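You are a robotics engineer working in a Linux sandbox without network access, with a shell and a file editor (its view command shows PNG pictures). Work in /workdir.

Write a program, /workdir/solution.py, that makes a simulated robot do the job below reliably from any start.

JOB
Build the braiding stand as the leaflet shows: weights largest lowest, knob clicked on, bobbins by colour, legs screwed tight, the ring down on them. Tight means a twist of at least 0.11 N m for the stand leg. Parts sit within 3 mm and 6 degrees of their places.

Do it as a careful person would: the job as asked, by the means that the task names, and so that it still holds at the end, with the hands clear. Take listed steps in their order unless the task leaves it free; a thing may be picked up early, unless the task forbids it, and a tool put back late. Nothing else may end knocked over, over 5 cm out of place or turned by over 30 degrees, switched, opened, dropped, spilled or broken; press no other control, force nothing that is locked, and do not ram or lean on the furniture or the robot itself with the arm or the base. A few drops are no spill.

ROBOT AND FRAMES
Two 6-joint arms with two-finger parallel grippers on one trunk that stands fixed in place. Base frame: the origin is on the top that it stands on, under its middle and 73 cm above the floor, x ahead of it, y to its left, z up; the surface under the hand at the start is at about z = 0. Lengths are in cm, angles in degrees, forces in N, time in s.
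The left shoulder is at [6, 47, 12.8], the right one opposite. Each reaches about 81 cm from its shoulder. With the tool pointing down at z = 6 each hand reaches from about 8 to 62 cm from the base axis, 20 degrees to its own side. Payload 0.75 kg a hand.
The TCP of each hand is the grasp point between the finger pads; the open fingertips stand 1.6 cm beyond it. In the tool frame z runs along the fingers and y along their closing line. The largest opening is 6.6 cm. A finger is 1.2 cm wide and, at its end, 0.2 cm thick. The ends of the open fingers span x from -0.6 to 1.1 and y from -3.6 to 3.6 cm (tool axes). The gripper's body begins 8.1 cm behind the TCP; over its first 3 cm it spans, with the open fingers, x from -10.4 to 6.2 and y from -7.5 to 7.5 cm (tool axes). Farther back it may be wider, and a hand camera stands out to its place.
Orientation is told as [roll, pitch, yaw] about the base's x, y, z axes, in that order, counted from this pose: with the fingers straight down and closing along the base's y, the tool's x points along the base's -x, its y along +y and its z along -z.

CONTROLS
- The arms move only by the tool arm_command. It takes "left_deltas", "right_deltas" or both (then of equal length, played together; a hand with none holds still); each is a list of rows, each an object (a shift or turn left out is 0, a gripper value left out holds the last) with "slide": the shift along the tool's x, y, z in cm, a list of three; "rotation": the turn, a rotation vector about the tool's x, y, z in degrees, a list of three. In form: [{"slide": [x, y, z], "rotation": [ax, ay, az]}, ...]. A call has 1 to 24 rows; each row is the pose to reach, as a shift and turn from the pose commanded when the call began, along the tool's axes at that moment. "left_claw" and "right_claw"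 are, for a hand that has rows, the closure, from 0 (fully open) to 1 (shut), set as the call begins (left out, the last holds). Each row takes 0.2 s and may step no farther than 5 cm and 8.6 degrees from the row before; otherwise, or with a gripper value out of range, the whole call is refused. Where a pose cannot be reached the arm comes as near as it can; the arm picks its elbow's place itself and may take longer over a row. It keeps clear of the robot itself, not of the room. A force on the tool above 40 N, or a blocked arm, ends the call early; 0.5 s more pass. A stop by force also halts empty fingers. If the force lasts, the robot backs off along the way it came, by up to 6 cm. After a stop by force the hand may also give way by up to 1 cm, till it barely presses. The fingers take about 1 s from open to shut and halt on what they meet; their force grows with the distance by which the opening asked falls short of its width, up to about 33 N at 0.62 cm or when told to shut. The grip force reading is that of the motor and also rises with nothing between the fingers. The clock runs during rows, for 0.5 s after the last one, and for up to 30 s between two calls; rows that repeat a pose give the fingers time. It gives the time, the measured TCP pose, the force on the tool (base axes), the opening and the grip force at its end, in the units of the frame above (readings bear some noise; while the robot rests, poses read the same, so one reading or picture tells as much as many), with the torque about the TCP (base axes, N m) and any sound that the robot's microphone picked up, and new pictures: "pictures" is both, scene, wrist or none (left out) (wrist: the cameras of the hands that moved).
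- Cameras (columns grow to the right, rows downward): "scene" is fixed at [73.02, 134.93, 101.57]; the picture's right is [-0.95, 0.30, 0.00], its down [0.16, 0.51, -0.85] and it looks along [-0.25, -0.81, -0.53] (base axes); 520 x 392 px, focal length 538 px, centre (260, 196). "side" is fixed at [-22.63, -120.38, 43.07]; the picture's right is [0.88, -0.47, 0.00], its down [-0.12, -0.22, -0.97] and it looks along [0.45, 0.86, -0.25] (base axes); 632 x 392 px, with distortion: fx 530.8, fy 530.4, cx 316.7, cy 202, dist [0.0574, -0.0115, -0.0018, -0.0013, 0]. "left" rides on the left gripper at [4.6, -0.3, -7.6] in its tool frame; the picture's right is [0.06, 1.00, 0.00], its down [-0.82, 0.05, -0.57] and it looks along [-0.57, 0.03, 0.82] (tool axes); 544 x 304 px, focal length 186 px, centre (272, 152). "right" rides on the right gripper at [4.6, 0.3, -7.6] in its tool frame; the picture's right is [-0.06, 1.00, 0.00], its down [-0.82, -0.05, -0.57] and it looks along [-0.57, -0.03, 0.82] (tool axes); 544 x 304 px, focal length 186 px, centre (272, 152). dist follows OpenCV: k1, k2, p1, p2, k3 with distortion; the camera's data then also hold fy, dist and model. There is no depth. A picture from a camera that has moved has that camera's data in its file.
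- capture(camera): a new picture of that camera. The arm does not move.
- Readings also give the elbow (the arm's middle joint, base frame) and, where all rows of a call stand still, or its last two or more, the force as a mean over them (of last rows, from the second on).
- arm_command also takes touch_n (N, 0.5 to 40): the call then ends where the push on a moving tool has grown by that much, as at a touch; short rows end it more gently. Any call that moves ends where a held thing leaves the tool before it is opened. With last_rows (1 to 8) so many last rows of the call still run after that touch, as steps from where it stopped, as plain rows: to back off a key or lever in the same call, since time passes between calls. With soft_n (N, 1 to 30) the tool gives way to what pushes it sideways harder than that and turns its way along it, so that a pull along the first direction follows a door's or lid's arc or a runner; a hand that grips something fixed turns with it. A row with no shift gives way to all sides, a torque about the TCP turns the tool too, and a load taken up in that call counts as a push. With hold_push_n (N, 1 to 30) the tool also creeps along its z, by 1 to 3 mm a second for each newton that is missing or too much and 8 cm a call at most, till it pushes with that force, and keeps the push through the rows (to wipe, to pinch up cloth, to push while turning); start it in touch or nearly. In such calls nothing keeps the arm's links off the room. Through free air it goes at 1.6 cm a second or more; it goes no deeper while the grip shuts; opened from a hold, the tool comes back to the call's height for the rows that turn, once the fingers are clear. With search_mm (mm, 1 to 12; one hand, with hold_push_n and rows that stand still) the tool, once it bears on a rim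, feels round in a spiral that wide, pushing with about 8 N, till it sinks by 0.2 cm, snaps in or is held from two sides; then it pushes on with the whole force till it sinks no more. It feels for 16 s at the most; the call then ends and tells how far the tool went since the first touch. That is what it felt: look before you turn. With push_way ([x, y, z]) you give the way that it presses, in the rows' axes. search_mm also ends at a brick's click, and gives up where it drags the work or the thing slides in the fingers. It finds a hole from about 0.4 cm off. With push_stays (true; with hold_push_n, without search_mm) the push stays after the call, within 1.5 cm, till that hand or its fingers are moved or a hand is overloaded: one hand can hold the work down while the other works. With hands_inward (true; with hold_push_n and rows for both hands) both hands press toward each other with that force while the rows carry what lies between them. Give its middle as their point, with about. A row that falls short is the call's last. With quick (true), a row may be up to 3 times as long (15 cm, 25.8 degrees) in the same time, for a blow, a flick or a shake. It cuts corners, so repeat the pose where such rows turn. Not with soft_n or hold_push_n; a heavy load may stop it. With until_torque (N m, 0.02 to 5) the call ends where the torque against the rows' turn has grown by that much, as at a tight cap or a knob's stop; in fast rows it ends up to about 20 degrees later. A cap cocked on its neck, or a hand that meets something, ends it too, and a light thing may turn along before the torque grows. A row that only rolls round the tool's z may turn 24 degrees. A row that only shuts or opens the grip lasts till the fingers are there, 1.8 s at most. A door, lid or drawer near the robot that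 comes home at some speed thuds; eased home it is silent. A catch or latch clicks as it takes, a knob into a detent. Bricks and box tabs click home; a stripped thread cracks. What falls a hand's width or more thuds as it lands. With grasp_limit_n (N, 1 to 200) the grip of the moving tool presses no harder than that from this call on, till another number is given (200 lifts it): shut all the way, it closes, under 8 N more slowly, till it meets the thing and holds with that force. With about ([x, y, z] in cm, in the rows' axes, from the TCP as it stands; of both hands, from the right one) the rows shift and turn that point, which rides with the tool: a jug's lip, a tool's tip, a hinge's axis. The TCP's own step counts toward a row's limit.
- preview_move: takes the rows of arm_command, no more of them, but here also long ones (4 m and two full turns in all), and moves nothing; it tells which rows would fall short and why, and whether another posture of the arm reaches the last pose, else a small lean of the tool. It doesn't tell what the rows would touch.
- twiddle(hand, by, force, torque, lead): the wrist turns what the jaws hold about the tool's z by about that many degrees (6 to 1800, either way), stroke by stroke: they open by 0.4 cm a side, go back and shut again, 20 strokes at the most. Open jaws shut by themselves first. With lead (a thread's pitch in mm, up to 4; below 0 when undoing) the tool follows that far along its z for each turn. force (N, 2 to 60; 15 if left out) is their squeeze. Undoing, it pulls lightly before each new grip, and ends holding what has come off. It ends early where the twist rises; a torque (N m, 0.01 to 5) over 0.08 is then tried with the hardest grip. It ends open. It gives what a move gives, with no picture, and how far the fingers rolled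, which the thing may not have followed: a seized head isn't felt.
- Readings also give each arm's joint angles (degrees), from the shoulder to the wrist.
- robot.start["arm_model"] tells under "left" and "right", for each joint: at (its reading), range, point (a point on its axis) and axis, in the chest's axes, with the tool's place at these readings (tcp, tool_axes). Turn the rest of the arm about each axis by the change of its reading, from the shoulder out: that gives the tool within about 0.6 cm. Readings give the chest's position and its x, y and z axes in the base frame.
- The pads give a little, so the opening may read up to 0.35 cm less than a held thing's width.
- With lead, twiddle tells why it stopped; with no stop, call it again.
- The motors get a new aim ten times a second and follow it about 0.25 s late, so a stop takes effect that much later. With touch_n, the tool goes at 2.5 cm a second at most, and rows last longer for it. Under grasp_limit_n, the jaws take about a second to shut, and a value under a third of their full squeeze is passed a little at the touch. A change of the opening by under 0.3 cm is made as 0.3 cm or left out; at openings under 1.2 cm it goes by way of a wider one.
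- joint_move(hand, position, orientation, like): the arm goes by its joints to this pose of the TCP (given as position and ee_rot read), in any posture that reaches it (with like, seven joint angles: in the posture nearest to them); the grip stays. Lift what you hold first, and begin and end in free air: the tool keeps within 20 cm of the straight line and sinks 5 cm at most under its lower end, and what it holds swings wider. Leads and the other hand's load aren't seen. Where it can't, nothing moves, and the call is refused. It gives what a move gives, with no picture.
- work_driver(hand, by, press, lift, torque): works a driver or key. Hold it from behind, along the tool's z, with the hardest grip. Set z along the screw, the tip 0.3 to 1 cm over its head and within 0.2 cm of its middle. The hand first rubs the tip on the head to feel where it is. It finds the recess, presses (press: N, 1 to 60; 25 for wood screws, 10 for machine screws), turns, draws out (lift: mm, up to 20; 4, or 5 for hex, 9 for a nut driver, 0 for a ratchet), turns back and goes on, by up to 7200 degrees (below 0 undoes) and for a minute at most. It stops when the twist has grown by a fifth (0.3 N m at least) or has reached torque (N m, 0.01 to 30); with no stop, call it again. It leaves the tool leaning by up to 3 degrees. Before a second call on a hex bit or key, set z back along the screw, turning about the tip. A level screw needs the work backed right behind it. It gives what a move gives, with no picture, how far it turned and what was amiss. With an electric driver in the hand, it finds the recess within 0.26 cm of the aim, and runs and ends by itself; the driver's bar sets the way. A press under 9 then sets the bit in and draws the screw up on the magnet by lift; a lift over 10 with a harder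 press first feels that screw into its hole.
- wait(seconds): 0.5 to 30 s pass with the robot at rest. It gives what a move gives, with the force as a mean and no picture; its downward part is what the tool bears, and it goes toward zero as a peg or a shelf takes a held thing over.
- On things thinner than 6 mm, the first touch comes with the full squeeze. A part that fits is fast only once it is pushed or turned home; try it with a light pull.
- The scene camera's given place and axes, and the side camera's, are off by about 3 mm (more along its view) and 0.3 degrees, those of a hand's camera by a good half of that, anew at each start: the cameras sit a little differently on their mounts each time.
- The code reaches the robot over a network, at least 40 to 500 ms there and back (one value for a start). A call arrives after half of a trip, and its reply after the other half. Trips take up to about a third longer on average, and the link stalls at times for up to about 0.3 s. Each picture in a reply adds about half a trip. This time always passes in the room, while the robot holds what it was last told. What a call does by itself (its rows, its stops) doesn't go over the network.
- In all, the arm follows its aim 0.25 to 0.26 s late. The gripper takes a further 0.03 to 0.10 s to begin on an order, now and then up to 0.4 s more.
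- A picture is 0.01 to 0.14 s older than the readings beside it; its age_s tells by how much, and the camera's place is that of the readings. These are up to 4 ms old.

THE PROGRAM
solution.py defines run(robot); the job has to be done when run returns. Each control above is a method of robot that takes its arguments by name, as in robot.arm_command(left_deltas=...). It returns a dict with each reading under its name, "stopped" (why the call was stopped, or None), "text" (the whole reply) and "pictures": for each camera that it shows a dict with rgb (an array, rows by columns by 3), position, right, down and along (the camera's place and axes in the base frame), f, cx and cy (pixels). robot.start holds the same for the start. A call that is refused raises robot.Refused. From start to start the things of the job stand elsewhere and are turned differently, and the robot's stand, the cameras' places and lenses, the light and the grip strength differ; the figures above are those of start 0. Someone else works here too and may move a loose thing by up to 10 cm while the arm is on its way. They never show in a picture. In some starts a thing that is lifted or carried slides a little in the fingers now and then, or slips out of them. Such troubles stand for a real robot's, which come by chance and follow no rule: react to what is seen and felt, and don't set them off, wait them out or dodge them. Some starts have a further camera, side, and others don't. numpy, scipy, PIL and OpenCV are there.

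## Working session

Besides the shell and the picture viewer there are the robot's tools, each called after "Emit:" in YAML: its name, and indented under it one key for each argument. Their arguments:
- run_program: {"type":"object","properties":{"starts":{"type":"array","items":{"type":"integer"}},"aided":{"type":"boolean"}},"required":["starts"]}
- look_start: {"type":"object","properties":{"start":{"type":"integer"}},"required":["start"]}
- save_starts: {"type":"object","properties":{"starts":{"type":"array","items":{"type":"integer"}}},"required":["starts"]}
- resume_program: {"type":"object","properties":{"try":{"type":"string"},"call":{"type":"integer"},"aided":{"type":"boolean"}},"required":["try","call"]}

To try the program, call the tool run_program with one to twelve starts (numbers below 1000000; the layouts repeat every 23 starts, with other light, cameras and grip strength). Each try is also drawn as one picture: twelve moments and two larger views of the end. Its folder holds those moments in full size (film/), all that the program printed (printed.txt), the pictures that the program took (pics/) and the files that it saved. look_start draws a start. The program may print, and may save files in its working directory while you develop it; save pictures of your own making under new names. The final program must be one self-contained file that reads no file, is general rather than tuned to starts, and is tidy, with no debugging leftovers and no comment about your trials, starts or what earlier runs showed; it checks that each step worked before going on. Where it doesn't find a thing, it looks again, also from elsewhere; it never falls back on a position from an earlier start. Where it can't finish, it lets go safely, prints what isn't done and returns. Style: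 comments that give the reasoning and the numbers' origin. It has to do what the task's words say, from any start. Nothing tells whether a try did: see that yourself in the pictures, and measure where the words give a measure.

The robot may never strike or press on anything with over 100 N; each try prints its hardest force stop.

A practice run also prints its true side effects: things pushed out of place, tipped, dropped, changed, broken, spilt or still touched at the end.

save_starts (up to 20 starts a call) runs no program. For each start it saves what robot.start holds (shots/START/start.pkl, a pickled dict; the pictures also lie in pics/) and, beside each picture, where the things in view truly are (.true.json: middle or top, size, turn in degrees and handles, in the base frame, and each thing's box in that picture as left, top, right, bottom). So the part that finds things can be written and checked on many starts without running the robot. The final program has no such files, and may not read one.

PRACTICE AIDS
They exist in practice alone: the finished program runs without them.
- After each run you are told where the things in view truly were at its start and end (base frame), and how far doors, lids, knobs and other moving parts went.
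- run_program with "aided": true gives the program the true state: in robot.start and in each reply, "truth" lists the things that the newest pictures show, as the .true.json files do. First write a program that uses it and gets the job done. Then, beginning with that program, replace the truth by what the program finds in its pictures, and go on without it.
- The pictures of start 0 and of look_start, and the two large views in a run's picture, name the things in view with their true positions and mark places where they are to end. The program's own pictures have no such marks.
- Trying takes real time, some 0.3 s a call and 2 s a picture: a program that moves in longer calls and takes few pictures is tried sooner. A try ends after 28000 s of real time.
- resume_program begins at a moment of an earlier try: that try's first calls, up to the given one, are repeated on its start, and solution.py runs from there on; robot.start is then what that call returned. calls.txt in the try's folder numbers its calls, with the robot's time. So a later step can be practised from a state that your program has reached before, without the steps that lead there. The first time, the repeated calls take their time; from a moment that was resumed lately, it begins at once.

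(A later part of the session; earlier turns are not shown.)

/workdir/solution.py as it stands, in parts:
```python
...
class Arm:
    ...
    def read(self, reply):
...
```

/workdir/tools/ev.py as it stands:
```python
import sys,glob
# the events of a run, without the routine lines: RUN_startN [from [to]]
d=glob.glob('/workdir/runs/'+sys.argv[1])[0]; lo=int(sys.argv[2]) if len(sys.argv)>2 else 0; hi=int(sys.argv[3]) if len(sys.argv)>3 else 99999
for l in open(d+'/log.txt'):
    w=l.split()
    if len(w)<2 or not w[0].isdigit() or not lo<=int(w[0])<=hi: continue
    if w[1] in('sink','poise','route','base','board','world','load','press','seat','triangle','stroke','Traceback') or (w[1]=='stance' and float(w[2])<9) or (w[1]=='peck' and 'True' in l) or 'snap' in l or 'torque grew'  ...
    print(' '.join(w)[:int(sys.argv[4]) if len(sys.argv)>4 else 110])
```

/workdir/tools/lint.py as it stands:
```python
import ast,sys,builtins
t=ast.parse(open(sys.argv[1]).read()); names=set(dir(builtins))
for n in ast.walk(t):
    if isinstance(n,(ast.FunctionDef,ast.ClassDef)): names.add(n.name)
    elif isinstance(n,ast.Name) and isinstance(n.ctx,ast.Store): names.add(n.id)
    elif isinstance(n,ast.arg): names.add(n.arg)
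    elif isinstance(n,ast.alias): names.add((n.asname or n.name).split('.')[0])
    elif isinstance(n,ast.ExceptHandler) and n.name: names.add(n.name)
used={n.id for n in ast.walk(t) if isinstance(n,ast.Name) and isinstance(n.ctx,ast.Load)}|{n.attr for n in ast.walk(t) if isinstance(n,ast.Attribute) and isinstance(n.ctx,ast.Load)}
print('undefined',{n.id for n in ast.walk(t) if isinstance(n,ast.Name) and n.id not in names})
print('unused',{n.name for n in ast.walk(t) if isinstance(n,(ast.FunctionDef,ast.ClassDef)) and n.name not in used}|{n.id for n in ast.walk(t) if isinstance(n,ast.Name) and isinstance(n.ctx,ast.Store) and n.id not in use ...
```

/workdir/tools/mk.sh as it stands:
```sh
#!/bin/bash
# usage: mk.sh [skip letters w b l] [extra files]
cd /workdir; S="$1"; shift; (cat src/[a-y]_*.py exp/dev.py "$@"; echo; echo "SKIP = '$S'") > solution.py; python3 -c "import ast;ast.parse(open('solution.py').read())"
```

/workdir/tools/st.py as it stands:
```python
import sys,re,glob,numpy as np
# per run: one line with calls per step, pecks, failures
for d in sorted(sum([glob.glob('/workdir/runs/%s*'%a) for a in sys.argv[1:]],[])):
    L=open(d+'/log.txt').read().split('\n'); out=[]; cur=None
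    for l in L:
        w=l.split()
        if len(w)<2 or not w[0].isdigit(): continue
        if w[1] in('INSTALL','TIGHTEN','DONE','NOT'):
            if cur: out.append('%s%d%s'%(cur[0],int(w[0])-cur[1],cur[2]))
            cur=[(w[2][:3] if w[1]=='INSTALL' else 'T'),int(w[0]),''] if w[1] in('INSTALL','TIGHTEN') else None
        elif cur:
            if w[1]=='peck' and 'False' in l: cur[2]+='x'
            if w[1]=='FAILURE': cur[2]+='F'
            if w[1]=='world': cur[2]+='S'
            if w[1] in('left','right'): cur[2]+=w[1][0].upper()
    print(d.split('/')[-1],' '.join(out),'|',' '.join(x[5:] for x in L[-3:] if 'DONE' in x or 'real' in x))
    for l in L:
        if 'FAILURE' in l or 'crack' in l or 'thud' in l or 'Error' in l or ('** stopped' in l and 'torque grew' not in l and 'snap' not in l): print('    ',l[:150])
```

```bash
cd /workdir && cat src/e_parts.py src/f_find.py
```

```text
# ---------------------------------------------------------------- the loose parts

class Kind:
    """A sort of part: its looks and the ways to hold it. Its origin is the middle of its underside."""

    def __init__(self, name, radius, height, pieces, grasps, width=None):
        self.name, self.radius, self.height, self.pieces = name, radius, height, pieces
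        self.plain = [piece for piece in pieces if not piece.fine]      # what shows from afar
        self.grasps = grasps                    # poses of the tool in the part's frame
        self.width = width or 2 * radius        # between the fingers
        self.opening = min(OPEN, self.width + 1.6)
        levels = np.linspace(0, height, 2 + int(height / 3))
        self.points = lathe([(radius, z) for z in levels], sides=8 + int(3 * radius))

    def middle(self, frame):
        return carry(frame, self.height / 2 * UP)

    def resting(self, place, axes):
        """The frame with these axes in which the part rests on a level top, its middle over a place."""
        rise = self.height / 2 * abs(axes[2, 2]) + self.radius * norm(axes[:2, 2])
        return pose(place + rise * UP - self.height / 2 * axes[:, 2], axes)

    def settled(self, frame):
        """A fitted frame with its y axis made level, and upright or on its side if it nearly is."""
        tilt = tilt_of(frame)
        if abs(wrap(tilt, 90)) < 7:
            tilt = 90 * round(tilt / 90)
        axes = rot_z(bearing(frame[:, 2 if tilt % 180 else 0])) @ rot_y(tilt)
        return pose(self.middle(frame) - self.height / 2 * axes[:, 2], axes)

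    def ends(self, frame):
        """The frames that tell this pose: a lying weight or bobbin may be stood on either end."""
        if self in (KNOB, LEG) or tilt_of(frame) < 70:
            return [frame]
        return [frame, frame @ pose(self.height * UP, rot_y(180) @ rot_z(180))]

    def alike(self, frame, other):
        """Of all frames that tell this pose, the nearest to another."""
        frame = max(self.ends(frame), key=lambda end: end[:, 2] @ other[:, 2])
        twist = bearing(frame[:3, :3].T @ other[:3, 0])
        return frame @ pose(axes=rot_z(twist - wrap(twist, 90) if self is RING else twist))

    def side_grasps(self, tilt):
        """Grasps for a part that has toppled; the tips pass its axis, but stay 0.35 cm above the table.

        The hand leans so as to turn it up as far as it can. Where there is no room beside a short
        part, a grasp by its ends at least serves to lay it somewhere else.
        """
        depth = max(0, TIP + .35 - self.radius)
        grasps = [grasp(tilt - lean, .55 * self.height, depth)
                  for lean in ((38,) if self is LEG else (13, 20, 28)) if tilt - lean > max(LEANS)]
        if abs(tilt - 90) < 15 and abs(self.height - self.width) < .3:
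            grasps.append(pose(self.height / 2 * UP, turn((90, 0, 0))) @ grasp(0, 0, depth))
        return grasps


def by_its_ends(hold):
    return abs(hold[2, 1]) > .7


def grasp(lean, height, depth, aside=0.):
    """The tool's pose that pinches a part at this height, `depth` beyond the TCP."""
    axes = tool_axes(0, lean)
    return pose((0, aside, height) - depth * axes[:, 2], axes)


# Leaning the hand, with the part upright, adds up to 9 cm of reach; leaning it back clears the arm's own foot.
LEANS = (0, 8, 15, 22, 28, -20)


def low_grasps(height, depth, aside=0., leans=LEANS):
    """Grasps near the table; they rise with the lean so that the tips' corners stay 0.25 cm up."""
    return [grasp(lean, height + .006 * abs(lean), depth, aside) for lean in leans]


def disc(radius, bottom, top, bevel=.06, sides=40):
    return lathe([(radius - bevel, bottom), (radius, bottom + bevel), (radius, top - bevel),
                  (radius - bevel, top)], sides=sides)


def mark(radius, height, colour, least, at=(0, 0), trust=1., fine=False):
    return Piece(lathe([(radius, height)], (*at, 0)), colour, least, trust, 1, fine, 1 if height else -1)


def weight(name, diameter):
    pieces = [Piece(disc(diameter / 2, 0, 1.2), ANY, .1), mark(diameter / 2 - .04, 1.2, ANY, .1, trust=.3),
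              mark(.475, 1.2, -BRIGHT, .1)]
    return Kind(name + ' weight', diameter / 2, 1.2, pieces, low_grasps(.8, 1.1))


def bobbin(name, label):
    """Two wooden flanges with thread between them, and a round label of the thread's colour on top."""
    pieces = [Piece(disc(1.7, 2.8, 3.6), ANY, .1),
              Piece(disc(1.56, .9, 2.8, .01), label - .5 * BRIGHT, .1, fine=True),
              Piece(disc(1.7, 0, .7), WOODEN, .05, trust=.3), mark(1.66, 3.6, ANY, .1, trust=.3),
              mark(1.467, 3.6, label, .1, fine=True), mark(.635, 3.6, -label, .1, fine=True),
              mark(.37, 3.6, -BRIGHT, .15)]
    return Kind(name + ' bobbin', 1.7, 3.6, pieces, [grasp(lean, 3., 0) for lean in LEANS])


WEIGHTS = [weight('largest', 4.8), weight('large', 4.1), weight('small', 3.4), weight('smallest', 2.7)]
KNOB = Kind('knob', 1.1, 2.2, [Piece(lathe([(1.1, 0), (1.1, 1.6), (.95, 2), (.6, 2.2)]), 2 * GREYER - BRIGHT),
                               mark(.42, 0, -BRIGHT, .1)], low_grasps(1.1, .9))
BOBBINS = {colour: bobbin(colour, label) for colour, label in
           dict(yellow=WARMER, red=REDDER, green=-REDDER, blue=-WARMER).items()}

RACK_TOP, LEG_SHOULDER = 1.4, 13.
# The more the hand leans the lower it holds a leg, or else the foot would leave the picture.
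LEG = Kind('leg', 1.1, 14.5, [Piece(disc(1.1, 0, LEG_SHOULDER, .03), REDDER - .3 * BRIGHT),
                              Piece(lathe([(.58, LEG_SHOULDER), (.58, 14.2), (.4, 14.5)]), ANY),
                              Piece(lathe([(1.08, LEG_SHOULDER)]), ANY, trust=.3), mark(.4, 14.5, ANY, .08)],
           [grasp(lean, 11 - lean / 16, 0) for lean in (0, 8, 15, 20, 24)])

# The ring is too wide for the fingers: they take it by its wall, one of them in the bore.
RING_RIM, RING_BORE = 8.05, 2.5
RING_HOLES = [2, 3, 4, 5]       # among its pieces
RING = Kind('ring', RING_RIM, 1.6,
            [Piece(disc(RING_RIM, 0, 1.6, sides=96), WOODEN, .04, layer=-1), mark(RING_BORE, 1.6, ANY, .06)]
            + [mark(.65, 1.6, -BRIGHT, .1, at, 2.) for at in STUDS],
            [tool for side in (-1, 1) for tool in low_grasps(.9, 1., side * (RING_RIM + RING_BORE) / 2, LEANS[:4])],
            RING_RIM - RING_BORE)

KIT = WEIGHTS + [KNOB] + [kind for kind in BOBBINS.values() for _ in range(2)] + [LEG] * 4 + [RING]     # in order

# ---------------------------------------------------------------- finding things from afar

LABEL = lathe([(1.05, 0)], sides=16)     # around a part's hole; there lie both label and brass


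def ramp(values, low, high):
    return np.clip((values - low) / (high - low), 0, 1)


def blurred(values, sigma):
    return cv2.GaussianBlur(values.astype(np.float32), (0, 0), sigma)


def clearance(places, cylinders):
    """The distance from each place to the nearest of the cylinders (x, y, radius, ...)."""
    return (cdist(places[:, :2], cylinders[:, :2]) - cylinders[:, 2]).min(1, initial=np.inf)


def peaks(score, least, apart):
    """Indices of the local maxima above a bound, the highest first."""
    top = cv2.dilate(score.astype(np.float32), np.ones((2 * apart + 1,) * 2, np.uint8))
    found = np.argwhere((score.astype(np.float32) >= top) & (score > least))
    return sorted(map(tuple, found), key=lambda at: -score[at])


def match_wood(views, height, shape, yaws, avoid=None):
    """Place and yaw at which a flat wooden shape best explains the views, and the share explained.

    shape(x, y) is 1 on the wood and negative where bare table has to show around it.
    """
    places = grid(height)
    votes, count = np.zeros(places.shape[:2]), np.zeros(places.shape[:2])
    for view in views:
        tints, seen = view.tints(places)
        votes += seen * (2 * ramp(tints @ WOODEN, .03, .13) - 1)
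        count += seen
    wood = (votes / np.maximum(count, 1)).astype(np.float32)
    if avoid is not None:
        wood[norm(places[..., :2] - avoid[:2], axis=2) < BOARD] = -1
    patch, best = grid(0, (-20, 20.1), (-20, 20.1)), (-np.inf,)
    for yaw in yaws:
        x, y, _ = np.moveaxis(patch @ rot_z(yaw), 2, 0)
        template = shape(x, y).astype(np.float32)
        score = cv2.filter2D(wood, -1, template, borderType=cv2.BORDER_CONSTANT) / abs(template).sum()
        at = np.unravel_index(score.argmax(), score.shape)
        best = max(best, (score[at], *places[at][:2], yaw))
    return np.array(best[1:]), best[0]


def board_shape(x, y):
    out = np.maximum(abs(x), abs(y)) - BOARD
    return (out < 0) - 1. * ((out > 0) & (out < 2.5))


def ring_shape(x, y):
    r = np.hypot(x, y)
    return ((r > RING_BORE) & (r < RING.radius)) - 2. * (r < RING_BORE) - 1. * ((r > RING.radius) & (r < 10))


def find_ring(views, base):
    """The ring's pose on the table, or None."""
    place, score = match_wood(views, RING.height, ring_shape, [0], base[:3, 3])
    if score < .35:
        return None
    found = []
    for view in views:
        for yaw in range(0, 90, 15):
            fit = view.fit_placed(RING.pieces, pose((*place[:2], 0), rot_z(yaw)),
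                                  spread_of((.7, .7, .2), (.2, .2, 8)), (6, 4, 3, 2))
            found.append((fit.count * fit.share(RING_HOLES), fit.frame))
    worth, frame = max(found, key=lambda item: item[0])
    return frame if worth > 20 else None


def find_legs(views):
    """Places of upright legs: columns that look red-brown from foot to top in every view."""
    votes = count = 0
    for view in views:
        for height in (4, 7, 10, 13):
            tints, seen = view.tints(grid(height))
            votes, count = votes + seen * ramp(tints @ REDDER, .25, .45), count + seen
    score = blurred(votes / (count + .5), 1.2)
    return [(grid(0)[at], score[at]) for at in peaks(score, .6, 6)]


def stands_free(view, kind, place):
    """The share of bare table on a line 0.6 cm outside the part's outline."""
    back = inverse(view.camera) @ pose(place)
    points, _ = view.outline(back, lathe([(kind.radius + .6, 0), (kind.radius + .6, kind.height)]), 2)
    pixels = view.pixels(carry(back, points))
    columns, rows = pixels[view.shows(pixels)].round().astype(int).T
    return view.bare[rows, columns].sum() / (len(rows) + 1)


def kinds_by_colour(view, points):
    """The kinds of weight or bobbin that the colour at these points allows."""
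    tints = view.tints(points[None])[0][0]
    red, warm = tints @ REDDER, tints @ WARMER
    reddish = red > np.maximum(.3, .65 * warm)
    glare = tints @ BRIGHT > min(.15, np.log(240) - view.table @ BRIGHT)
    brassy = (warm > .25) | glare & (red > .02)
    for kinds, agree in (([BOBBINS['blue']], warm < -.15), ([BOBBINS['green']], (red < -.04) & (warm > -.05)),
                         ([BOBBINS['red']], reddish), (WEIGHTS + [BOBBINS['yellow']], brassy)):
        if agree.mean() > .8:
            return kinds
    return []


def suspects(view):
    """(kind, place) pairs worth a fit: a small part has a hole in a coloured ring, or is dark."""
    step, level = .2, 2.4
    eye = view.camera[:3, 3]
    places = grid(level, step=step)
    tints, seen = view.tints(places)
    seen = (blurred(seen, .5 / step) > .97) & (norm(places - eye, axis=2) < 52)
    radius = norm(grid(0, (-1.4, 1.5), (-1.4, 1.5), step), axis=2)
    ring, core = (radius > .8) & (radius < 1.3), radius < .45
    contrast = cv2.filter2D(tints, -1, ring / ring.sum() - core / core.sum())
    holes = (peaks(np.hypot(contrast @ REDDER, contrast @ WARMER) * seen, .06, 2)
             + peaks(contrast @ BRIGHT * seen, .12, 2))
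    plastic = tints @ KNOB.pieces[0].colour
    blobs = blurred(plastic, .8 / step) - blurred(plastic, 2 / step)
    found = [(at, kind, kind.height) for at in set(holes) for kind in kinds_by_colour(view, LABEL + places[at])]
    found += [(at, KNOB, KNOB.height / 2) for at in peaks(blobs * seen, .08, 6) if abs(tints[at] @ WARMER) < .2]
    for at, kind, height in found:
        place = (eye + (places[at] - eye) * (height - eye[2]) / (level - eye[2])) * [1, 1, 0]
        if stands_free(view, kind, place) > .5:
            yield kind, place


def fit_standing(view, place, pieces, step):
    """The best of nine fits of an upright part that start `step` apart around a place."""
    spread = spread_of((.7, .7, .15), (.2, .2, .01))
    return max((view.fit_placed(pieces, pose(place), spread, (view.span(step, place), 2, 2), aside)
                for aside in box((0, -step, step), (0, -step, step), (0,))), key=Fit.share)


def worth_of(kind, fit):
    """From afar a bobbin's rings blur into each other, and even a true one shares only 0.7."""
    return min(.9, fit.share() + .2) if kind in BOBBINS.values() else fit.share()


def sightings(view):
    """(worth, kind, place) of what may be small parts in a view from afar; they may overlap."""
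    for kind, place in suspects(view):
        fit = (fit_standing(view, place, kind.plain, .4) if kind is KNOB
               else view.fit_placed(kind.plain, pose(place), spread_of((.3, .3, .15), (.2, .2, .01)), (2, 2)))
        if worth_of(kind, fit) > .55:
            yield worth_of(kind, fit) * stands_free(view, kind, place), kind, fit.frame[:3, 3]


def find_parts(views):
    """Merges the views' sightings; a part is the surer the more of the views in reach show it."""
    groups = []
    for worth, kind, place in sorted((s for view in views for s in sightings(view)), key=lambda s: -s[0]):
        group = next((g for g in groups if g[0] is kind and norm((g[1] - place)[:2]) < .8), None)
        if group:
            group[2].append(worth)
        else:
            groups.append((kind, place, [worth]))
    found = []
    for kind, place, worths in groups:
        chances = sum(view.has_in_sight(place + kind.height * UP, kind.radius + .3) for view in views)
        found.append((np.mean(worths[:2]) * min(1, len(worths) / (chances + .5)) ** .25, kind, place))
    return sorted(found, key=lambda item: -item[0])


def find_clutter(views, known):
    """Upright cylinders (x, y, radius, top) for the leaflet and the wall, and for all small strangers.

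    A spot is free where a third of the near views see bare table on it.
    """
    places, seen, bare = grid(0, step=1.), 0, 0
    for view in views:
        tints, in_view = view.tints(places)
        in_view &= norm(places - view.camera[:3, 3], axis=2) < 52
        glare = (tints + view.table).max(2) > np.log(240)       # sunlit table loses its green
        green = (blurred(tints @ GREYER, .6) < .03) & (abs(tints @ WARMER) < .15)
        seen, bare = seen + in_view, bare + (in_view & (green | glare))
    table, x, places = bare > seen / 3, places[..., 0], places[..., :2]
    solid = (seen > 0) & ~table & (clearance(places.reshape(-1, 2), known) > 2).reshape(x.shape)
    solid = cv2.morphologyEx(np.uint8(solid), cv2.MORPH_OPEN, np.ones((2, 2), np.uint8))
    _, labels, stats, _ = cv2.connectedComponentsWithStats(cv2.dilate(solid, np.ones((3, 3), np.uint8)))
    # The leaflet hides all behind it, but leans back: it rises by less than 1.6 cm for each cm.
    large = (solid > 0) & (stats[labels, cv2.CC_STAT_AREA] > 250)
    behind = np.cumsum(np.maximum.accumulate(large, axis=0), axis=0)
    sparse = np.indices(x.shape).sum(0) % 2 == 0
    leaflet = np.dstack([places, np.ones(x.shape), np.minimum(1.6 * behind, 30)])[sparse & (behind > 0)]
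    # The wall rises where the table ends, and its sill stands out by 5 cm.
    wall = [(np.percentile(x[table], 99.9) + 4.5, y, 10, 60) for y in range(-70, 60, 4)]
    strangers = [(*at, 1, 11) for at in places[sparse & (solid > 0) & (behind == 0)]]
    return np.vstack([leaflet, wall]), np.reshape(strangers, (-1, 4))


# ---------------------------------------------------------------- finding what has fallen

def support(base, places):
    """The height of the table or the board under these places."""
    return BOARD_TOP * (abs(carry(inverse(base), places))[..., :2].max(-1) < BOARD)


def strays(views, base, known):
    """Places, clear of the known cylinders, where something small looks like neither table nor board."""
    places, votes, count = grid(1.4, step=.3), 0, 0
    places[..., 2] += support(base, places)
    scales = np.c_[REDDER / .15, WARMER / .25, BRIGHT / .6]     # how much shade and grain change each
    for view in views:
        tints, seen = view.tints(places)
        seen &= norm(places - view.camera[:3, 3], axis=2) < 45
        board = tints[seen & (places[..., 2] > BOARD_TOP)]
        odd = norm(tints @ scales, axis=2)
        if len(board) > 200:
            odd = np.minimum(odd, norm((tints - np.median(board, axis=0)) @ scales, axis=2))
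        votes, count = votes + seen * ramp(odd, .6, 1.2), count + seen
    odd, found = votes / (count + .3), []
    odd[odd > 0] *= clearance(places[odd > 0], known) > .4
    for at in peaks(blurred(odd, 1.7) - blurred(odd, 12), .27, 3):
        if all(norm(places[at] - place) > 1.2 for place in found):
            found.append(places[at])
    return found


def fit_through(views, pieces, frame, spread):
    """Fits a model in one view after the other, each going on from what the earlier ones showed."""
    fits = []
    for view in views:
        fits.append(view.fit_placed(pieces, frame, spread, (view.span(.45, frame[:3, 3]), 3, 2, 2)))
        # Even when calibrated, two views disagree by about 0.15 cm.
        frame, spread = fits[-1].frame, fits[-1].spread + spread_of((.15, .15, .03), .1)
    return Fit(frame, spread, np.concatenate([fit.which for fit in fits]), np.concatenate([fit.good for fit in fits]))


def has_its_colour(view, kind, frame):
    """Whether the end or the side that faces the camera has this kind's colour."""
    if kind in (KNOB, LEG):
        return True
    eye = carry(inverse(frame), view.camera[:3, 3])
    side = lathe([(kind.radius - .1, kind.height * level) for level in (.4, .5, .6)])
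    side = side[side[:, :2] @ eye[:2] > .7 * kind.radius * norm(eye[:2])]
    return kind in kinds_by_colour(view, carry(frame, LABEL + kind.height * UP if eye[2] > .6 * norm(eye) else side))


def fit_fallen(views, kind, place, base, propped, hints=()):
    """The best fit of a part that lies in any way on the table or the board at a place, or None.

    It rests on an end or on its side, unless something is near on which it may be `propped`.
    """
    place = np.r_[place[:2], support(base, place)]
    views = sorted((view for view in views if view.has_in_sight(place + UP, .5)),
                   key=lambda view: norm(view.camera[:3, 3] - place))[:3]
    if not views:
        return None
    frames, starts = list(hints), []
    for tilt in np.arange(0, 181 if kind is KNOB else 91, 22.5 if propped else 90):
        count = 1 + int(max(17, 5 * kind.height) * heading(tilt)[1])    # so that its ends step by 0.6 cm
        frames += [kind.resting(place, rot_z(360 * k / count) @ rot_y(tilt)) for k in range(count)]
    for frame in frames:
        score, frame = views[0].sweep(frame, kind.pieces, max(1.8, .4 * kind.height))
        if has_its_colour(views[0], kind, frame):
            starts.append((score, frame))
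    starts = [frame for _, frame in sorted(starts, key=lambda start: -start[0])]
    resting = [kind.resting((*kind.middle(frame)[:2], place[2]), frame[:3, :3])
               for frame in starts if abs(wrap(tilt_of(frame), 90)) < 1]
    views = views[:1] + views[::-1]
    fits = [(1, fit_through(views, kind.pieces, frame, spread_of((.5, .5, .12), (1.5, 1.5, 10))))
            for frame in resting[:7]]
    for frame in starts[:7] if propped else []:
        fit = fit_through(views, kind.pieces, frame, spread_of((.5, .5, 1), 12))
        points = carry(fit.frame, kind.points)
        if np.percentile(points[:, 2] - support(base, points), 8) > -.3:
            fits.append((.92, fit))     # with more freedom it has to fit better
    return max(fits, key=lambda item: item[0] * item[1].merit())[1] if fits else None
```

```bash
cd /workdir && cat > tools/final.sh <<'EOF'
#!/bin/bash
# builds the final solution.py: the sources without their debug lines
cd /workdir; cat src/[a-y]_*.py | grep -v '#D$' | python3 -c "
import sys,re
s=sys.stdin.read()
s=re.sub(r'\n{4,}','\n\n\n',s).rstrip()+'\n'
open('solution.py','w').write(s)"
python3 tools/lint.py solution.py; awk 'length>120{n++}END{print n" lines over 120"}' solution.py; wc -l solution.py
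EOF
chmod +x tools/final.sh; tools/final.sh; grep -n 'log(\|shot(\|SKIP\|show_world\|traceback' solution.py; tools/mk.sh 'l' exp/drop2.py
```

```text
undefined set()
unused {'run', '__init__', '_'}
3 lines over 120
2065 solution.py
455:        self.log = np.log(self.rgb.astype(np.float32) + 10)     # the offset tames noise in the dark
1001:    glare = tints @ BRIGHT > min(.15, np.log(240) - view.table @ BRIGHT)
1078:        glare = (tints + view.table).max(2) > np.log(240)       # sunlit table loses its green
```

Emit:
run_program:
  starts: [9,18,11,12,13,22]
  aided: true

```text
start 9: the program ran to its end; ended at 1130 s after 621 calls; force stops 0; side effects: none; picture: runs/029_start9/film.png
truly, at the start (base frame, cm): braiding stand base middle [29.0, 4.0, 4.1], turned -90.0 degrees; largest counterweight middle [49.4, -27.3, 0.6], turned -169.0 degrees; large counterweight middle [42.2, -15.1, 0.6], turned -98.0 degrees; small counterweight middle [34.7, -28.3, 0.6], turned -112.0 degrees; smallest counterweight middle [32.0, -36.9, 0.6], turned -114.0 degrees; braiding bobbin middle [24.1, -19.4, 1.8], turned 66.0 degrees; braiding bobbin middle [10.2, -35.0, 1.8], turned -27.0 degrees; braiding bobbin middle [15.2, -11.3, 1.8], turned 55.0 degrees; braiding bobbin middle [26.1, -28.6, 1.8], turned -77.0 degrees; braiding bobbin middle [12.4, -26.3, 1.8], turned -150.0 degrees; braiding bobbin middle [8.1, -9.2, 1.8], turned 106.0 degrees; braiding bobbin middle [9.0, -18.2, 1.8], turned -74.0 degrees; braiding bobbin middle [34.5, -13.6, 1.8], turned 36.0 degrees; top ring middle [36.4, 31.7, 0.8], turned -76.0 degrees; weight knob middle [25.6, -13.1, 1.1], turned 171.0 degrees; stand leg middle [16.3, 37.1, 8.7], turned -103.0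 degrees
truly, at the end (base frame, cm): braiding stand base middle [29.0, 4.0, 4.1], turned -90.0 degrees; largest counterweight middle [29.0, 4.0, 2.8], turned -108.0 degrees; large counterweight middle [29.0, 4.0, 4.0], turned -68.0 degrees; small counterweight middle [29.0, 4.0, 5.2], turned -80.0 degrees; smallest counterweight middle [29.0, 4.0, 6.4], turned -71.0 degrees; braiding bobbin middle [38.2, 0.9, 4.0], turned 67.0 degrees; braiding bobbin middle [19.8, 7.1, 4.0], turned 173.0 degrees; braiding bobbin middle [38.2, 7.1, 4.0], turned 98.0 degrees; braiding bobbin middle [19.8, 0.9, 4.0], turned -37.0 degrees; braiding bobbin middle [25.9, -5.2, 4.0], turned 165.0 degrees; braiding bobbin middle [32.1, 13.2, 4.0], turned -142.0 degrees; braiding bobbin middle [32.1, -5.2, 4.0], turned -98.0 degrees; braiding bobbin middle [25.8, 13.2, 4.0], turned 63.0 degrees; top ring middle [36.4, 31.7, 0.8], turned -76.0 degrees; weight knob middle [29.0, 4.0, 8.2], turned 156.0 degrees; stand leg middle [16.3, 37.1, 8.7], turned -103.0 degrees

start 18: the program ran to its end; ended at 1410 s after 758 calls; force stops 0; side effects: none; picture: runs/029_start18/film.png
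truly, at the start (base frame, cm): braiding stand base middle [27.8, -1.8, 4.1], turned 89.0 degrees; largest counterweight middle [46.2, -48.2, 0.6], turned -165.0 degrees; large counterweight middle [53.6, -33.1, 0.6], turned 147.0 degrees; small counterweight middle [15.6, -34.1, 0.6], turned 124.0 degrees; smallest counterweight middle [47.4, -24.5, 0.6], turned 44.0 degrees; braiding bobbin middle [42.2, -18.9, 1.8], turned -103.0 degrees; braiding bobbin middle [19.0, -41.2, 1.8], turned -87.0 degrees; braiding bobbin middle [17.5, -19.0, 1.8], turned 112.0 degrees; braiding bobbin middle [37.3, -34.3, 1.8], turned 117.0 degrees; braiding bobbin middle [26.2, -43.3, 1.8], turned -18.0 degrees; braiding bobbin middle [26.7, -20.7, 1.8], turned 11.0 degrees; braiding bobbin middle [29.4, -32.7, 1.8], turned 4.0 degrees; braiding bobbin middle [45.6, -8.1, 1.8], turned 167.0 degrees; top ring middle [36.7, 23.9, 0.8], turned -64.0 degrees; weight knob middle [60.5, -27.0, 1.1], turned 160.0 degrees; stand leg middle [15.9, 33.8, 8.7], turned -80.0 degrees
truly, at the end (base frame, cm): braiding stand base middle [27.8, -1.8, 4.1], turned 89.0 degrees; largest counterweight middle [27.8, -1.8, 2.8], turned -79.0 degrees; large counterweight middle [27.7, -1.8, 4.0], turned -154.0 degrees; small counterweight middle [27.8, -1.7, 5.2], turned 109.0 degrees; smallest counterweight middle [27.8, -1.8, 6.4], turned 111.0 degrees; braiding bobbin middle [36.9, -5.1, 4.0], turned -99.0 degrees; braiding bobbin middle [20.0, -45.9, 1.6], turned -130.0 degrees; braiding bobbin middle [18.5, -4.6, 4.0], turned -69.0 degrees; braiding bobbin middle [37.1, 1.1, 4.0], turned 163.0 degrees; braiding bobbin middle [26.2, -43.3, 1.8], turned -18.0 degrees; braiding bobbin middle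 [26.7, -20.7, 1.8], turned 11.0 degrees; braiding bobbin middle [29.4, -32.7, 1.8], turned 4.0 degrees; braiding bobbin middle [46.1, -7.9, 1.8], turned 169.0 degrees; top ring middle [36.7, 23.9, 0.8], turned -64.0 degrees; weight knob middle [27.8, -1.8, 8.2], turned -163.0 degrees; stand leg middle [15.9, 33.8, 8.7], turned -80.0 degrees
Not done: the red bobbin was not found within reach
Not mounted: red bobbin, green bobbin, green bobbin, blue bobbin, blue bobbin, leg, leg, leg, leg, ring

start 11: the program ran to its end; ended at 1085 s after 614 calls; force stops 0; side effects: none; picture: runs/029_start11/film.png
truly, at the start (base frame, cm): braiding stand base middle [33.2, -0.1, 4.1], turned -3.0 degrees; largest counterweight middle [40.2, -45.9, 0.6], turned 83.0 degrees; large counterweight middle [38.6, -30.3, 0.6], turned 19.0 degrees; small counterweight middle [20.2, -17.7, 0.6], turned -89.0 degrees; smallest counterweight middle [42.8, -20.1, 0.6], turned -76.0 degrees; braiding bobbin middle [27.1, -29.3, 1.8], turned -100.0 degrees; braiding bobbin middle [20.1, -42.1, 1.8], turned -52.0 degrees; braiding bobbin middle [26.0, -19.1, 1.8], turned -142.0 degrees; braiding bobbin middle [32.5, -32.5, 1.8], turned -87.0 degrees; braiding bobbin middle [26.8, -35.7, 1.8], turned -154.0 degrees; braiding bobbin middle [8.3, -22.9, 1.8], turned -45.0 degrees; braiding bobbin middle [21.3, -25.4, 1.8], turned 87.0 degrees; braiding bobbin middle [32.6, -20.6, 1.8], turned -55.0 degrees; top ring middle [41.0, 24.0, 0.8], turned -70.0 degrees; weight knob middle [50.7, -30.3, 1.1], turned -151.0 degrees; stand leg middle [21.0, 36.0, 8.7], turned -74.0 degrees
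truly, at the end (base frame, cm):

start 12: the program ran to its end; ended at 1406 s after 730 calls; force stops 0; side effects: none; picture: runs/029_start12/film.png
truly, at the start (base frame, cm): braiding stand base middle [32.7, -0.4, 4.1], turned -88.0 degrees; largest counterweight middle [7.3, -17.1, 0.6], turned 65.0 degrees; large counterweight middle [23.5, -22.6, 0.6], turned -168.0 degrees; small counterweight middle [43.0, -43.3, 0.6], turned 73.0 degrees; smallest counterweight middle [42.4, -18.1, 0.6], turned 19.0 degrees; braiding bobbin middle [41.2, -25.0, 1.8], turned 116.0 degrees; braiding bobbin middle [22.8, -43.3, 1.8], turned 79.0 degrees; braiding bobbin middle [13.9, -5.6, 1.8], turned 53.0 degrees; braiding bobbin middle [31.4, -24.3, 1.8], turned -43.0 degrees; braiding bobbin middle [31.0, -39.4, 1.8], turned -108.0 degrees; braiding bobbin middle [25.7, -33.3, 1.8], turned -171.0 degrees; braiding bobbin middle [18.9, -37.9, 1.8], turned -1.0 degrees; braiding bobbin middle [33.6, -16.5, 1.8], turned 160.0 degrees; top ring middle [41.1, 28.0, 0.8], turned -75.0 degrees; weight knob middle [57.4, -28.0, 1.1], turned 4.0 degrees; stand leg middle [25.6, 36.7, 8.7], turned -97.0 degrees
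truly, at the end (base frame, cm): braiding stand base middle [32.7, -0.4, 4.1], turned -88.0 degrees; largest counterweight middle [32.7, -0.4, 2.8], turned 68.0 degrees; large counterweight middle [32.7, -0.5, 4.0], turned -120.0 degrees; small counterweight middle [32.7, -0.4, 5.2], turned 136.0 degrees; smallest counterweight middle [32.7, -0.5, 6.4], turned -26.0 degrees; braiding bobbin middle [42.0, -3.2, 4.0], turned 143.0 degrees; braiding bobbin middle [23.4, 2.3, 4.0], turned 175.0 degrees; braiding bobbin middle [41.7, 3.0, 4.0], turned 69.0 degrees; braiding bobbin middle [23.6, -3.9, 4.0], turned 8.0 degrees; braiding bobbin middle [29.9, -9.8, 4.0], turned 98.0 degrees; braiding bobbin middle [35.5, 8.9, 4.0], turned -154.0 degrees; braiding bobbin middle [29.3, 8.6, 4.0], turned 61.0 degrees; braiding bobbin middle [36.1, -9.4, 4.0], turned 173.0 degrees; top ring middle [41.1, 28.0, 0.8], turned -75.0 degrees; weight knob middle [32.7, -0.4, 8.2], turned -24.0 degrees; stand leg middle [25.6, 36.7, 8.7], turned -97.0 degrees

start 13: the program ran to its end; ended at 1432 s after 706 calls; force stops 1, the hardest at 40 N; side effects: none; picture: runs/029_start13/film.png
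truly, at the start (base frame, cm): braiding stand base middle [35.2, 9.2, 4.1], turned -89.0 degrees; largest counterweight middle [41.7, -28.7, 0.6], turned -106.0 degrees; large counterweight middle [6.6, -23.6, 0.6], turned 114.0 degrees; small counterweight middle [49.2, -24.0, 0.6], turned -118.0 degrees; smallest counterweight middle [44.4, -9.5, 0.6], turned -161.0 degrees; braiding bobbin middle [51.6, -17.0, 1.8], turned 17.0 degrees; braiding bobbin middle [13.7, -29.6, 1.8], turned -26.0 degrees; braiding bobbin middle [11.2, 2.8, 1.8], turned -12.0 degrees; braiding bobbin middle [28.1, -27.6, 1.8], turned 82.0 degrees; braiding bobbin middle [43.2, -39.6, 1.8], turned -170.0 degrees; braiding bobbin middle [34.0, -20.0, 1.8], turned 46.0 degrees; braiding bobbin middle [12.4, -17.3, 1.8], turned -86.0 degrees; braiding bobbin middle [29.8, -10.8, 1.8], turned 29.0 degrees; top ring middle [40.4, 36.0, 0.8], turned -83.0 degrees; weight knob middle [54.5, -29.7, 1.1], turned -100.0 degrees; stand leg middle [10.7, 32.8, 8.7], turned -74.0 degrees
truly, at the end (base frame, cm): braiding stand base middle [35.2, 9.2, 4.1], turned -89.0 degrees; largest counterweight middle [35.1, 9.1, 2.8], turned -106.0 degrees; large counterweight middle [35.1, 9.2, 4.0], turned 43.0 degrees; small counterweight middle [35.1, 9.1, 5.2], turned -74.0 degrees; smallest counterweight middle [35.2, 9.1, 6.4], turned -133.0 degrees; braiding bobbin middle [44.4, 6.1, 4.0], turned 63.0 degrees; braiding bobbin middle [25.9, 12.2, 4.0], turned -116.0 degrees; braiding bobbin middle [44.3, 12.4, 4.0], turned 97.0 degrees; braiding bobbin middle [26.0, 6.0, 4.0], turned 109.0 degrees; braiding bobbin middle [32.2, -0.1, 4.0], turned 132.0 degrees; braiding bobbin middle [38.2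, 18.4, 4.0], turned 83.0 degrees; braiding bobbin middle [31.9, 18.3, 4.0], turned -59.0 degrees; braiding bobbin middle [38.3, 0.0, 4.0], turned 142.0 degrees; top ring middle [40.4, 36.0, 0.8], turned -83.0 degrees; weight knob middle [35.2, 9.2, 8.2], turned -53.0 degrees; stand leg middle [10.7, 32.8, 8.7], turned -74.0 degrees

start 22: the program ran to its end; ended at 1780 s after 847 calls; force stops 0; side effects: none; picture: runs/029_start22/film.png
truly, at the start (base frame, cm): braiding stand base middle [34.0, -1.0, 4.1], turned -90.0 degrees; largest counterweight middle [42.9, -37.3, 0.6], turned 45.0 degrees; large counterweight middle [5.4, -15.7, 0.6], turned 160.0 degrees; small counterweight middle [12.9, -19.7, 0.6], turned 38.0 degrees; smallest counterweight middle [11.5, -4.6, 0.6], turned -26.0 degrees; braiding bobbin middle [30.9, -26.2, 1.8], turned -97.0 degrees; braiding bobbin middle [16.5, -32.8, 1.8], turned -64.0 degrees; braiding bobbin middle [18.0, -5.0, 1.8], turned -59.0 degrees; braiding bobbin middle [32.4, -31.5, 1.8], turned -175.0 degrees; braiding bobbin middle [28.4, -39.9, 1.8], turned -57.0 degrees; braiding bobbin middle [28.5, -19.4, 1.8], turned -73.0 degrees; braiding bobbin middle [22.9, -27.5, 1.8], turned -98.0 degrees; braiding bobbin middle [42.6, -17.3, 1.8], turned 115.0 degrees; top ring middle [46.9, 26.5, 0.8], turned -50.0 degrees; weight knob middle [40.6, -23.8, 1.1], turned 56.0 degrees; stand leg middle [16.9, 32.2, 8.7], turned -80.0 degrees
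truly, at the end (base frame, cm): braiding stand base middle [33.9, -1.1, 4.1], turned -90.0 degrees; largest counterweight middle [34.0, -1.1, 2.8], turned 120.0 degrees; large counterweight middle [34.0, -1.1, 4.0], turned 159.0 degrees; small counterweight middle [34.0, -1.1, 5.2], turned 16.0 degrees; smallest counterweight middle [34.0, -1.1, 6.4], turned 16.0 degrees; braiding bobbin middle [43.2, -4.1, 4.0], turned -110.0 degrees; braiding bobbin middle [24.7, 2.0, 4.0], turned 95.0 degrees; braiding bobbin middle [43.1, 2.0, 4.0], turned -111.0 degrees; braiding bobbin middle [24.7, -4.3, 4.0], turned -140.0 degrees; braiding bobbin middle [30.8, -10.3, 4.0], turned -37.0 degrees; braiding bobbin middle [37.0, 8.2, 4.0], turned -66.0 degrees; braiding bobbin middle [30.8, 8.0, 4.0], turned -8.0 degrees; braiding bobbin middle [37.1, -10.3, 4.0], turned 68.0 degrees; top ring middle [46.9, 26.5, 0.8], turned -50.0 degrees; weight knob middle [33.9, -1.1, 8.2], turned -9.0 degrees; stand leg middle [16.9, 32.2, 8.7], turned -80.0 degrees
```

```bash
cd /workdir; python3 tools/st.py 029; python3 tools/ev.py 029_start18 400 800 140 | head -90
```

```text
029_start11 lar29R lar34R sma27R sma55RFSR kno64RFSR yel29R yel29R red80RFSRL red25RF gre37Rx gre28R blu57RFSR blu56RFSR | DONE real 527 cpu 104
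      167 FAILURE dropped on purpose
      225 FAILURE dropped on purpose
      344 FAILURE dropped on purpose
      427 FAILURE dropped on purpose
      515 FAILURE dropped on purpose
      569 FAILURE dropped on purpose
029_start12 lar31R lar32R sma28R sma134RFRSRSRFSR kno61RFSR yel30L yel29R red24RF red31R gre84RFSRL gre76RFSRR blu27R blu79RFSRR | DONE real 669 cpu 184
      168 ** stopped: stopped in row 6 (right hand): the held thing left the tool; the commanded pose is now the measured one heard: None
      168 FAILURE the right arm was stopped: stopped in row 6 (right hand): the held thing left the tool; the commanded pose is now the measured one
      247 ** stopped: stopped in row 13 (right hand): the held thing left the tool; the commanded pose is now the measured one heard: None
      247 FAILURE the right arm was stopped: stopped in row 13 (right hand): the held thing left the tool; the commanded pose is now the measured one
      304 ** stopped: None heard: thud
      304 FAILURE dropped on purpose
      424 FAILURE dropped on purpose
      479 FAILURE dropped on purpose
      561 FAILURE dropped on purpose
      664 FAILURE dropped on purpose
029_start13 lar30R lar54RSLR sma37RR sma53RL kno37R yel35L yel31R red34R red30R gre63LFSL gre151SSLLFL blu55RL blu32R | DONE real 677 cpu 147
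      421 FAILURE dropped on purpose
      570 ** stopped: stopped in row 4 (left hand): the force on the tool passed its limit at 40 N (the readings are from after the stop); the commanded po
      570 FAILURE the left arm was stopped: stopped in row 4 (left hand): the force on the tool passed its limit at 40 N (the readings are from after the s
029_start18 lar56RFSR lar30R sma53RFSR sma58RFSR kno81RFSRRRR yel62RFSR yel63RSRR red83RFSRR red207RFSSRFSSRF | DONE real 675 cpu 209
       77 FAILURE dropped on purpose
      163 ** stopped: None heard: thud
      163 FAILURE dropped on purpose
      216 FAILURE dropped on purpose
      273 ** stopped: None heard: thud
      273 FAILURE dropped on purpose
      355 FAILURE dropped on purpose
      481 FAILURE dropped on purpose
      563 FAILURE dropped on purpose
      621 FAILURE the right arm fell short of a pose
      752 FAILURE the right arm fell short of a pose
029_start22 lar29R lar57RFSR sma55RFRSR sma57RFSR kno112RFSRRRRR yel86LFSRL yel64RFSR red26R red102RFSRFL gre59RFSR gre77RFSRR blu33R blu26R | DONE real 749 cpu 158
      104 FAILURE dropped on purpose
      162 FAILURE dropped on purpose
      217 FAILURE dropped on purpose
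      275 FAILURE dropped on purpose
      389 FAILURE dropped on purpose
      476 FAILURE dropped on purpose
      563 FAILURE dropped on purpose
      603 FAILURE the right arm fell short of a pose
      665 FAILURE dropped on purpose
      724 FAILURE dropped on purpose
029_start9 lar31R lar127RSRFSR sma28R sma28R kno39Rx yel35L yel31R red26R red34R gre35R gre34RF blu81LFSRL blu28R | DONE real 582 cpu 128
      125 FAILURE dropped on purpose
      492 FAILURE the base is not where it was
      525 FAILURE dropped on purpose
404 INSTALL yellow bobbin [-3.1 9.21 2.2 ]
404 move 0.3 relay 0.3 [ 29.15 -32.64 0.03] 0
404 right lean 0 [ 31.48 -2.05 134.4 0.08 47.18 -43.54] [73.79 22.81 93.22 0.08 63.38 0.36]
407 close green bobbin 0.92 284 [ 29.33 -32.45 0.25] 0
407 close yellow bobbin 0.61 184 [ 29.34 -32.46 0.3 ] 0
407 close yellow bobbin 0.30 59 [ 30.63 -21.28 0.01] 0
416 stray [ 30.88 -18.05 0. ] 0.78 211 91
416 stray [ 47.08 -59.34 0.01] 0.39 62 90
416 stray [ 30.88 -18.03 0.02] 0.80 164 91
416 move inf relay 13.4 [ 30.88 -18.03 0.02] 90
416 right lean 77 [ 46.24 23.49 100.41 5.49 67.69 20.14] [ 11.68 23.71 116.61 61.46 62.67 -134.28]
418 close yellow bobbin 0.77 304 [ 30.86 -18.19 -0.04] 90
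418 close yellow bobbin 0.31 86 [ 30.4 -18.67 -0.12] 0
418 close yellow bobbin 0.32 79 [ 40.11 -18.86 0.12] 0
418 close yellow bobbin 0.29 72 [ 39.6 -18.84 0.01] 0
418 close yellow bobbin 0.27 73 [ 31.25 -18.12 -0.15] 0
426 grip 2.79 [ 0.06 0. -0.01 0. -1.49 0. ]
437 move 0.1 relay 0.1 [ 36.93 -24.12 0. ] 0
437 right lean 0 [ 36.16 15.6 109.67 0.08 54.19 6.74] [73.79 22.81 93.22 0.08 63.38 0.36]
440 close yellow bobbin 0.91 287 [ 36.79 -24.09 0.23] 0
440 close yellow bobbin 0.90 291 [ 36.79 -24.09 0.23] 0
440 close yellow bobbin 0.35 86 [ 40.86 -19.79 -0.09] 0
440 close yellow bobbin 0.26 67 [ 40.26 -20.26 -0.04] 0
440 close yellow bobbin 0.13 43 [ 32.18 -14.68 0.04] 0
447 grip 3.03 [ 0.01 0. -0.09 -0. -0.56 -0. ]
467 INSTALL red bobbin [-3.1 -9.21 2.2 ]
467 move 0.1 relay 0.1 [ 42.31 -18.6 -0.08] 0
467 right lean 0 [37.75 27.53 89.96 0.1 61.86 -7.1 ] [53.54 37.31 68.07 0.1 73.95 -4.64]
470 close red bobbin 0.92 292 [ 42.17 -18.59 0.18] 0
470 close red bobbin 0.92 291 [ 42.17 -18.59 0.19] 0
478 grip 2.83 [ 0. 0. -0.04 0. -0.88 0. ]
481 DROP red bobbin 0.45 [37.03 -5.32 9.87]
481 FAILURE dropped on purpose
490 landed 0.07 [ 0.11 -0.04 -0.2 0.48 -0.11 -0.03]
499 stray [ 41.76 -10.41 -0.02] 0.76 166 90
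499 stray [ 40.31 -10.6 0.89] 0.37 189 40
499 move inf relay 13.8 [ 41.76 -10.41 -0.02] 90
499 right lean 77 [44.07 48.31 55.19 3.31 88.48 13.93] [ 20.45 30.92 102.3 70.4 50.28 -118.64]
501 close red bobbin 0.72 307 [ 41.86 -10.36 -0.13] 90
508 grip 2.79 [ 0.09 0. 0.13 0. -0.08 0. ]
519 move 0.1 relay 0.1 [ 45.44 -16.08 0. ] 0
519 right lean 0 [37.82 34.76 77.09 0.1 67.51 -7.19] [53.78 37.1 68.45 0.1 73.79 -4.58]
522 close red bobbin 0.93 296 [ 45.39 -15.92 0.12] 0
522 close red bobbin 0.93 296 [ 45.39 -15.92 0.12] 0
529 grip 2.79 [-0.27 0. -0.28 0. -0.96 0. ]
550 INSTALL red bobbin [3.1 9.21 2.2 ]
550 move 5.8 relay 5.8 [ 18.62 -41.09 0.05] 0
550 right lean 20 [ 21.51 -11.85 148.41 2.73 62.8 5.17] [ 81.47 43.36 59.42 -15.38 89.28 -50.01]
553 close red bobbin 0.98 254 [ 19.12 -41.08 0.29] 0
553 close red bobbin 0.69 172 [ 19.11 -41.1 -0.28] 0
561 grip 2.83 [-0.04 0. 0.07 0. 0.46 -0. ]
563 DROP red bobbin 0.00 [ 18.86 -41.17 8.79]
563 FAILURE dropped on purpose
577 stray [ 19.92 -45.74 0.03] 0.82 253 90
577 move inf relay 43.8 [ 19.92 -45.74 0.03] 90
619 stray [ 19.91 -45.72 -0.02] 0.82 245 91
619 move inf relay 40.9 [ 19.91 -45.72 -0.02] 90
619 right lean 90 [ 23.69 -3.72 147.19 -13.94 64.09 162.8 ] [ 42.88 -9.79 145.93 0.16 43.26 13.07]
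621 FAILURE the right arm fell short of a pose
626 move inf relay 57.0 [ 19.91 -45.72 -0.02] 90
683 stray [ 19.93 -45.75 -0.07] 0.82 248 92
683 move inf relay 59.4 [ 19.93 -45.75 -0.07] 90
750 stray [ 19.93 -45.75 0.04] 0.85 360 90
750 stray [ 19.89 -45.57 0.04] 0.86 459 90
750 move inf relay 59.9 [ 19.89 -45.57 0.04] 90
750 right lean 90 [ 24.19 -3.81 147.11 -13.81 64.28 162.9 ] [ 42.88 -9.79 145.92 0.16 43.26 13.08]
752 FAILURE the right arm fell short of a pose
757 move inf relay 76.4 [ 19.89 -45.57 0.04] 90
757 NOT DONE Not done: the red bobbin was not found within reach
757 NOT DONE Not mounted: red bobbin, green bobbin, green bobbin, blue bobbin, blue bobbin, leg, leg, leg, leg, ring
758 DONE
758 real 675 cpu 209
```

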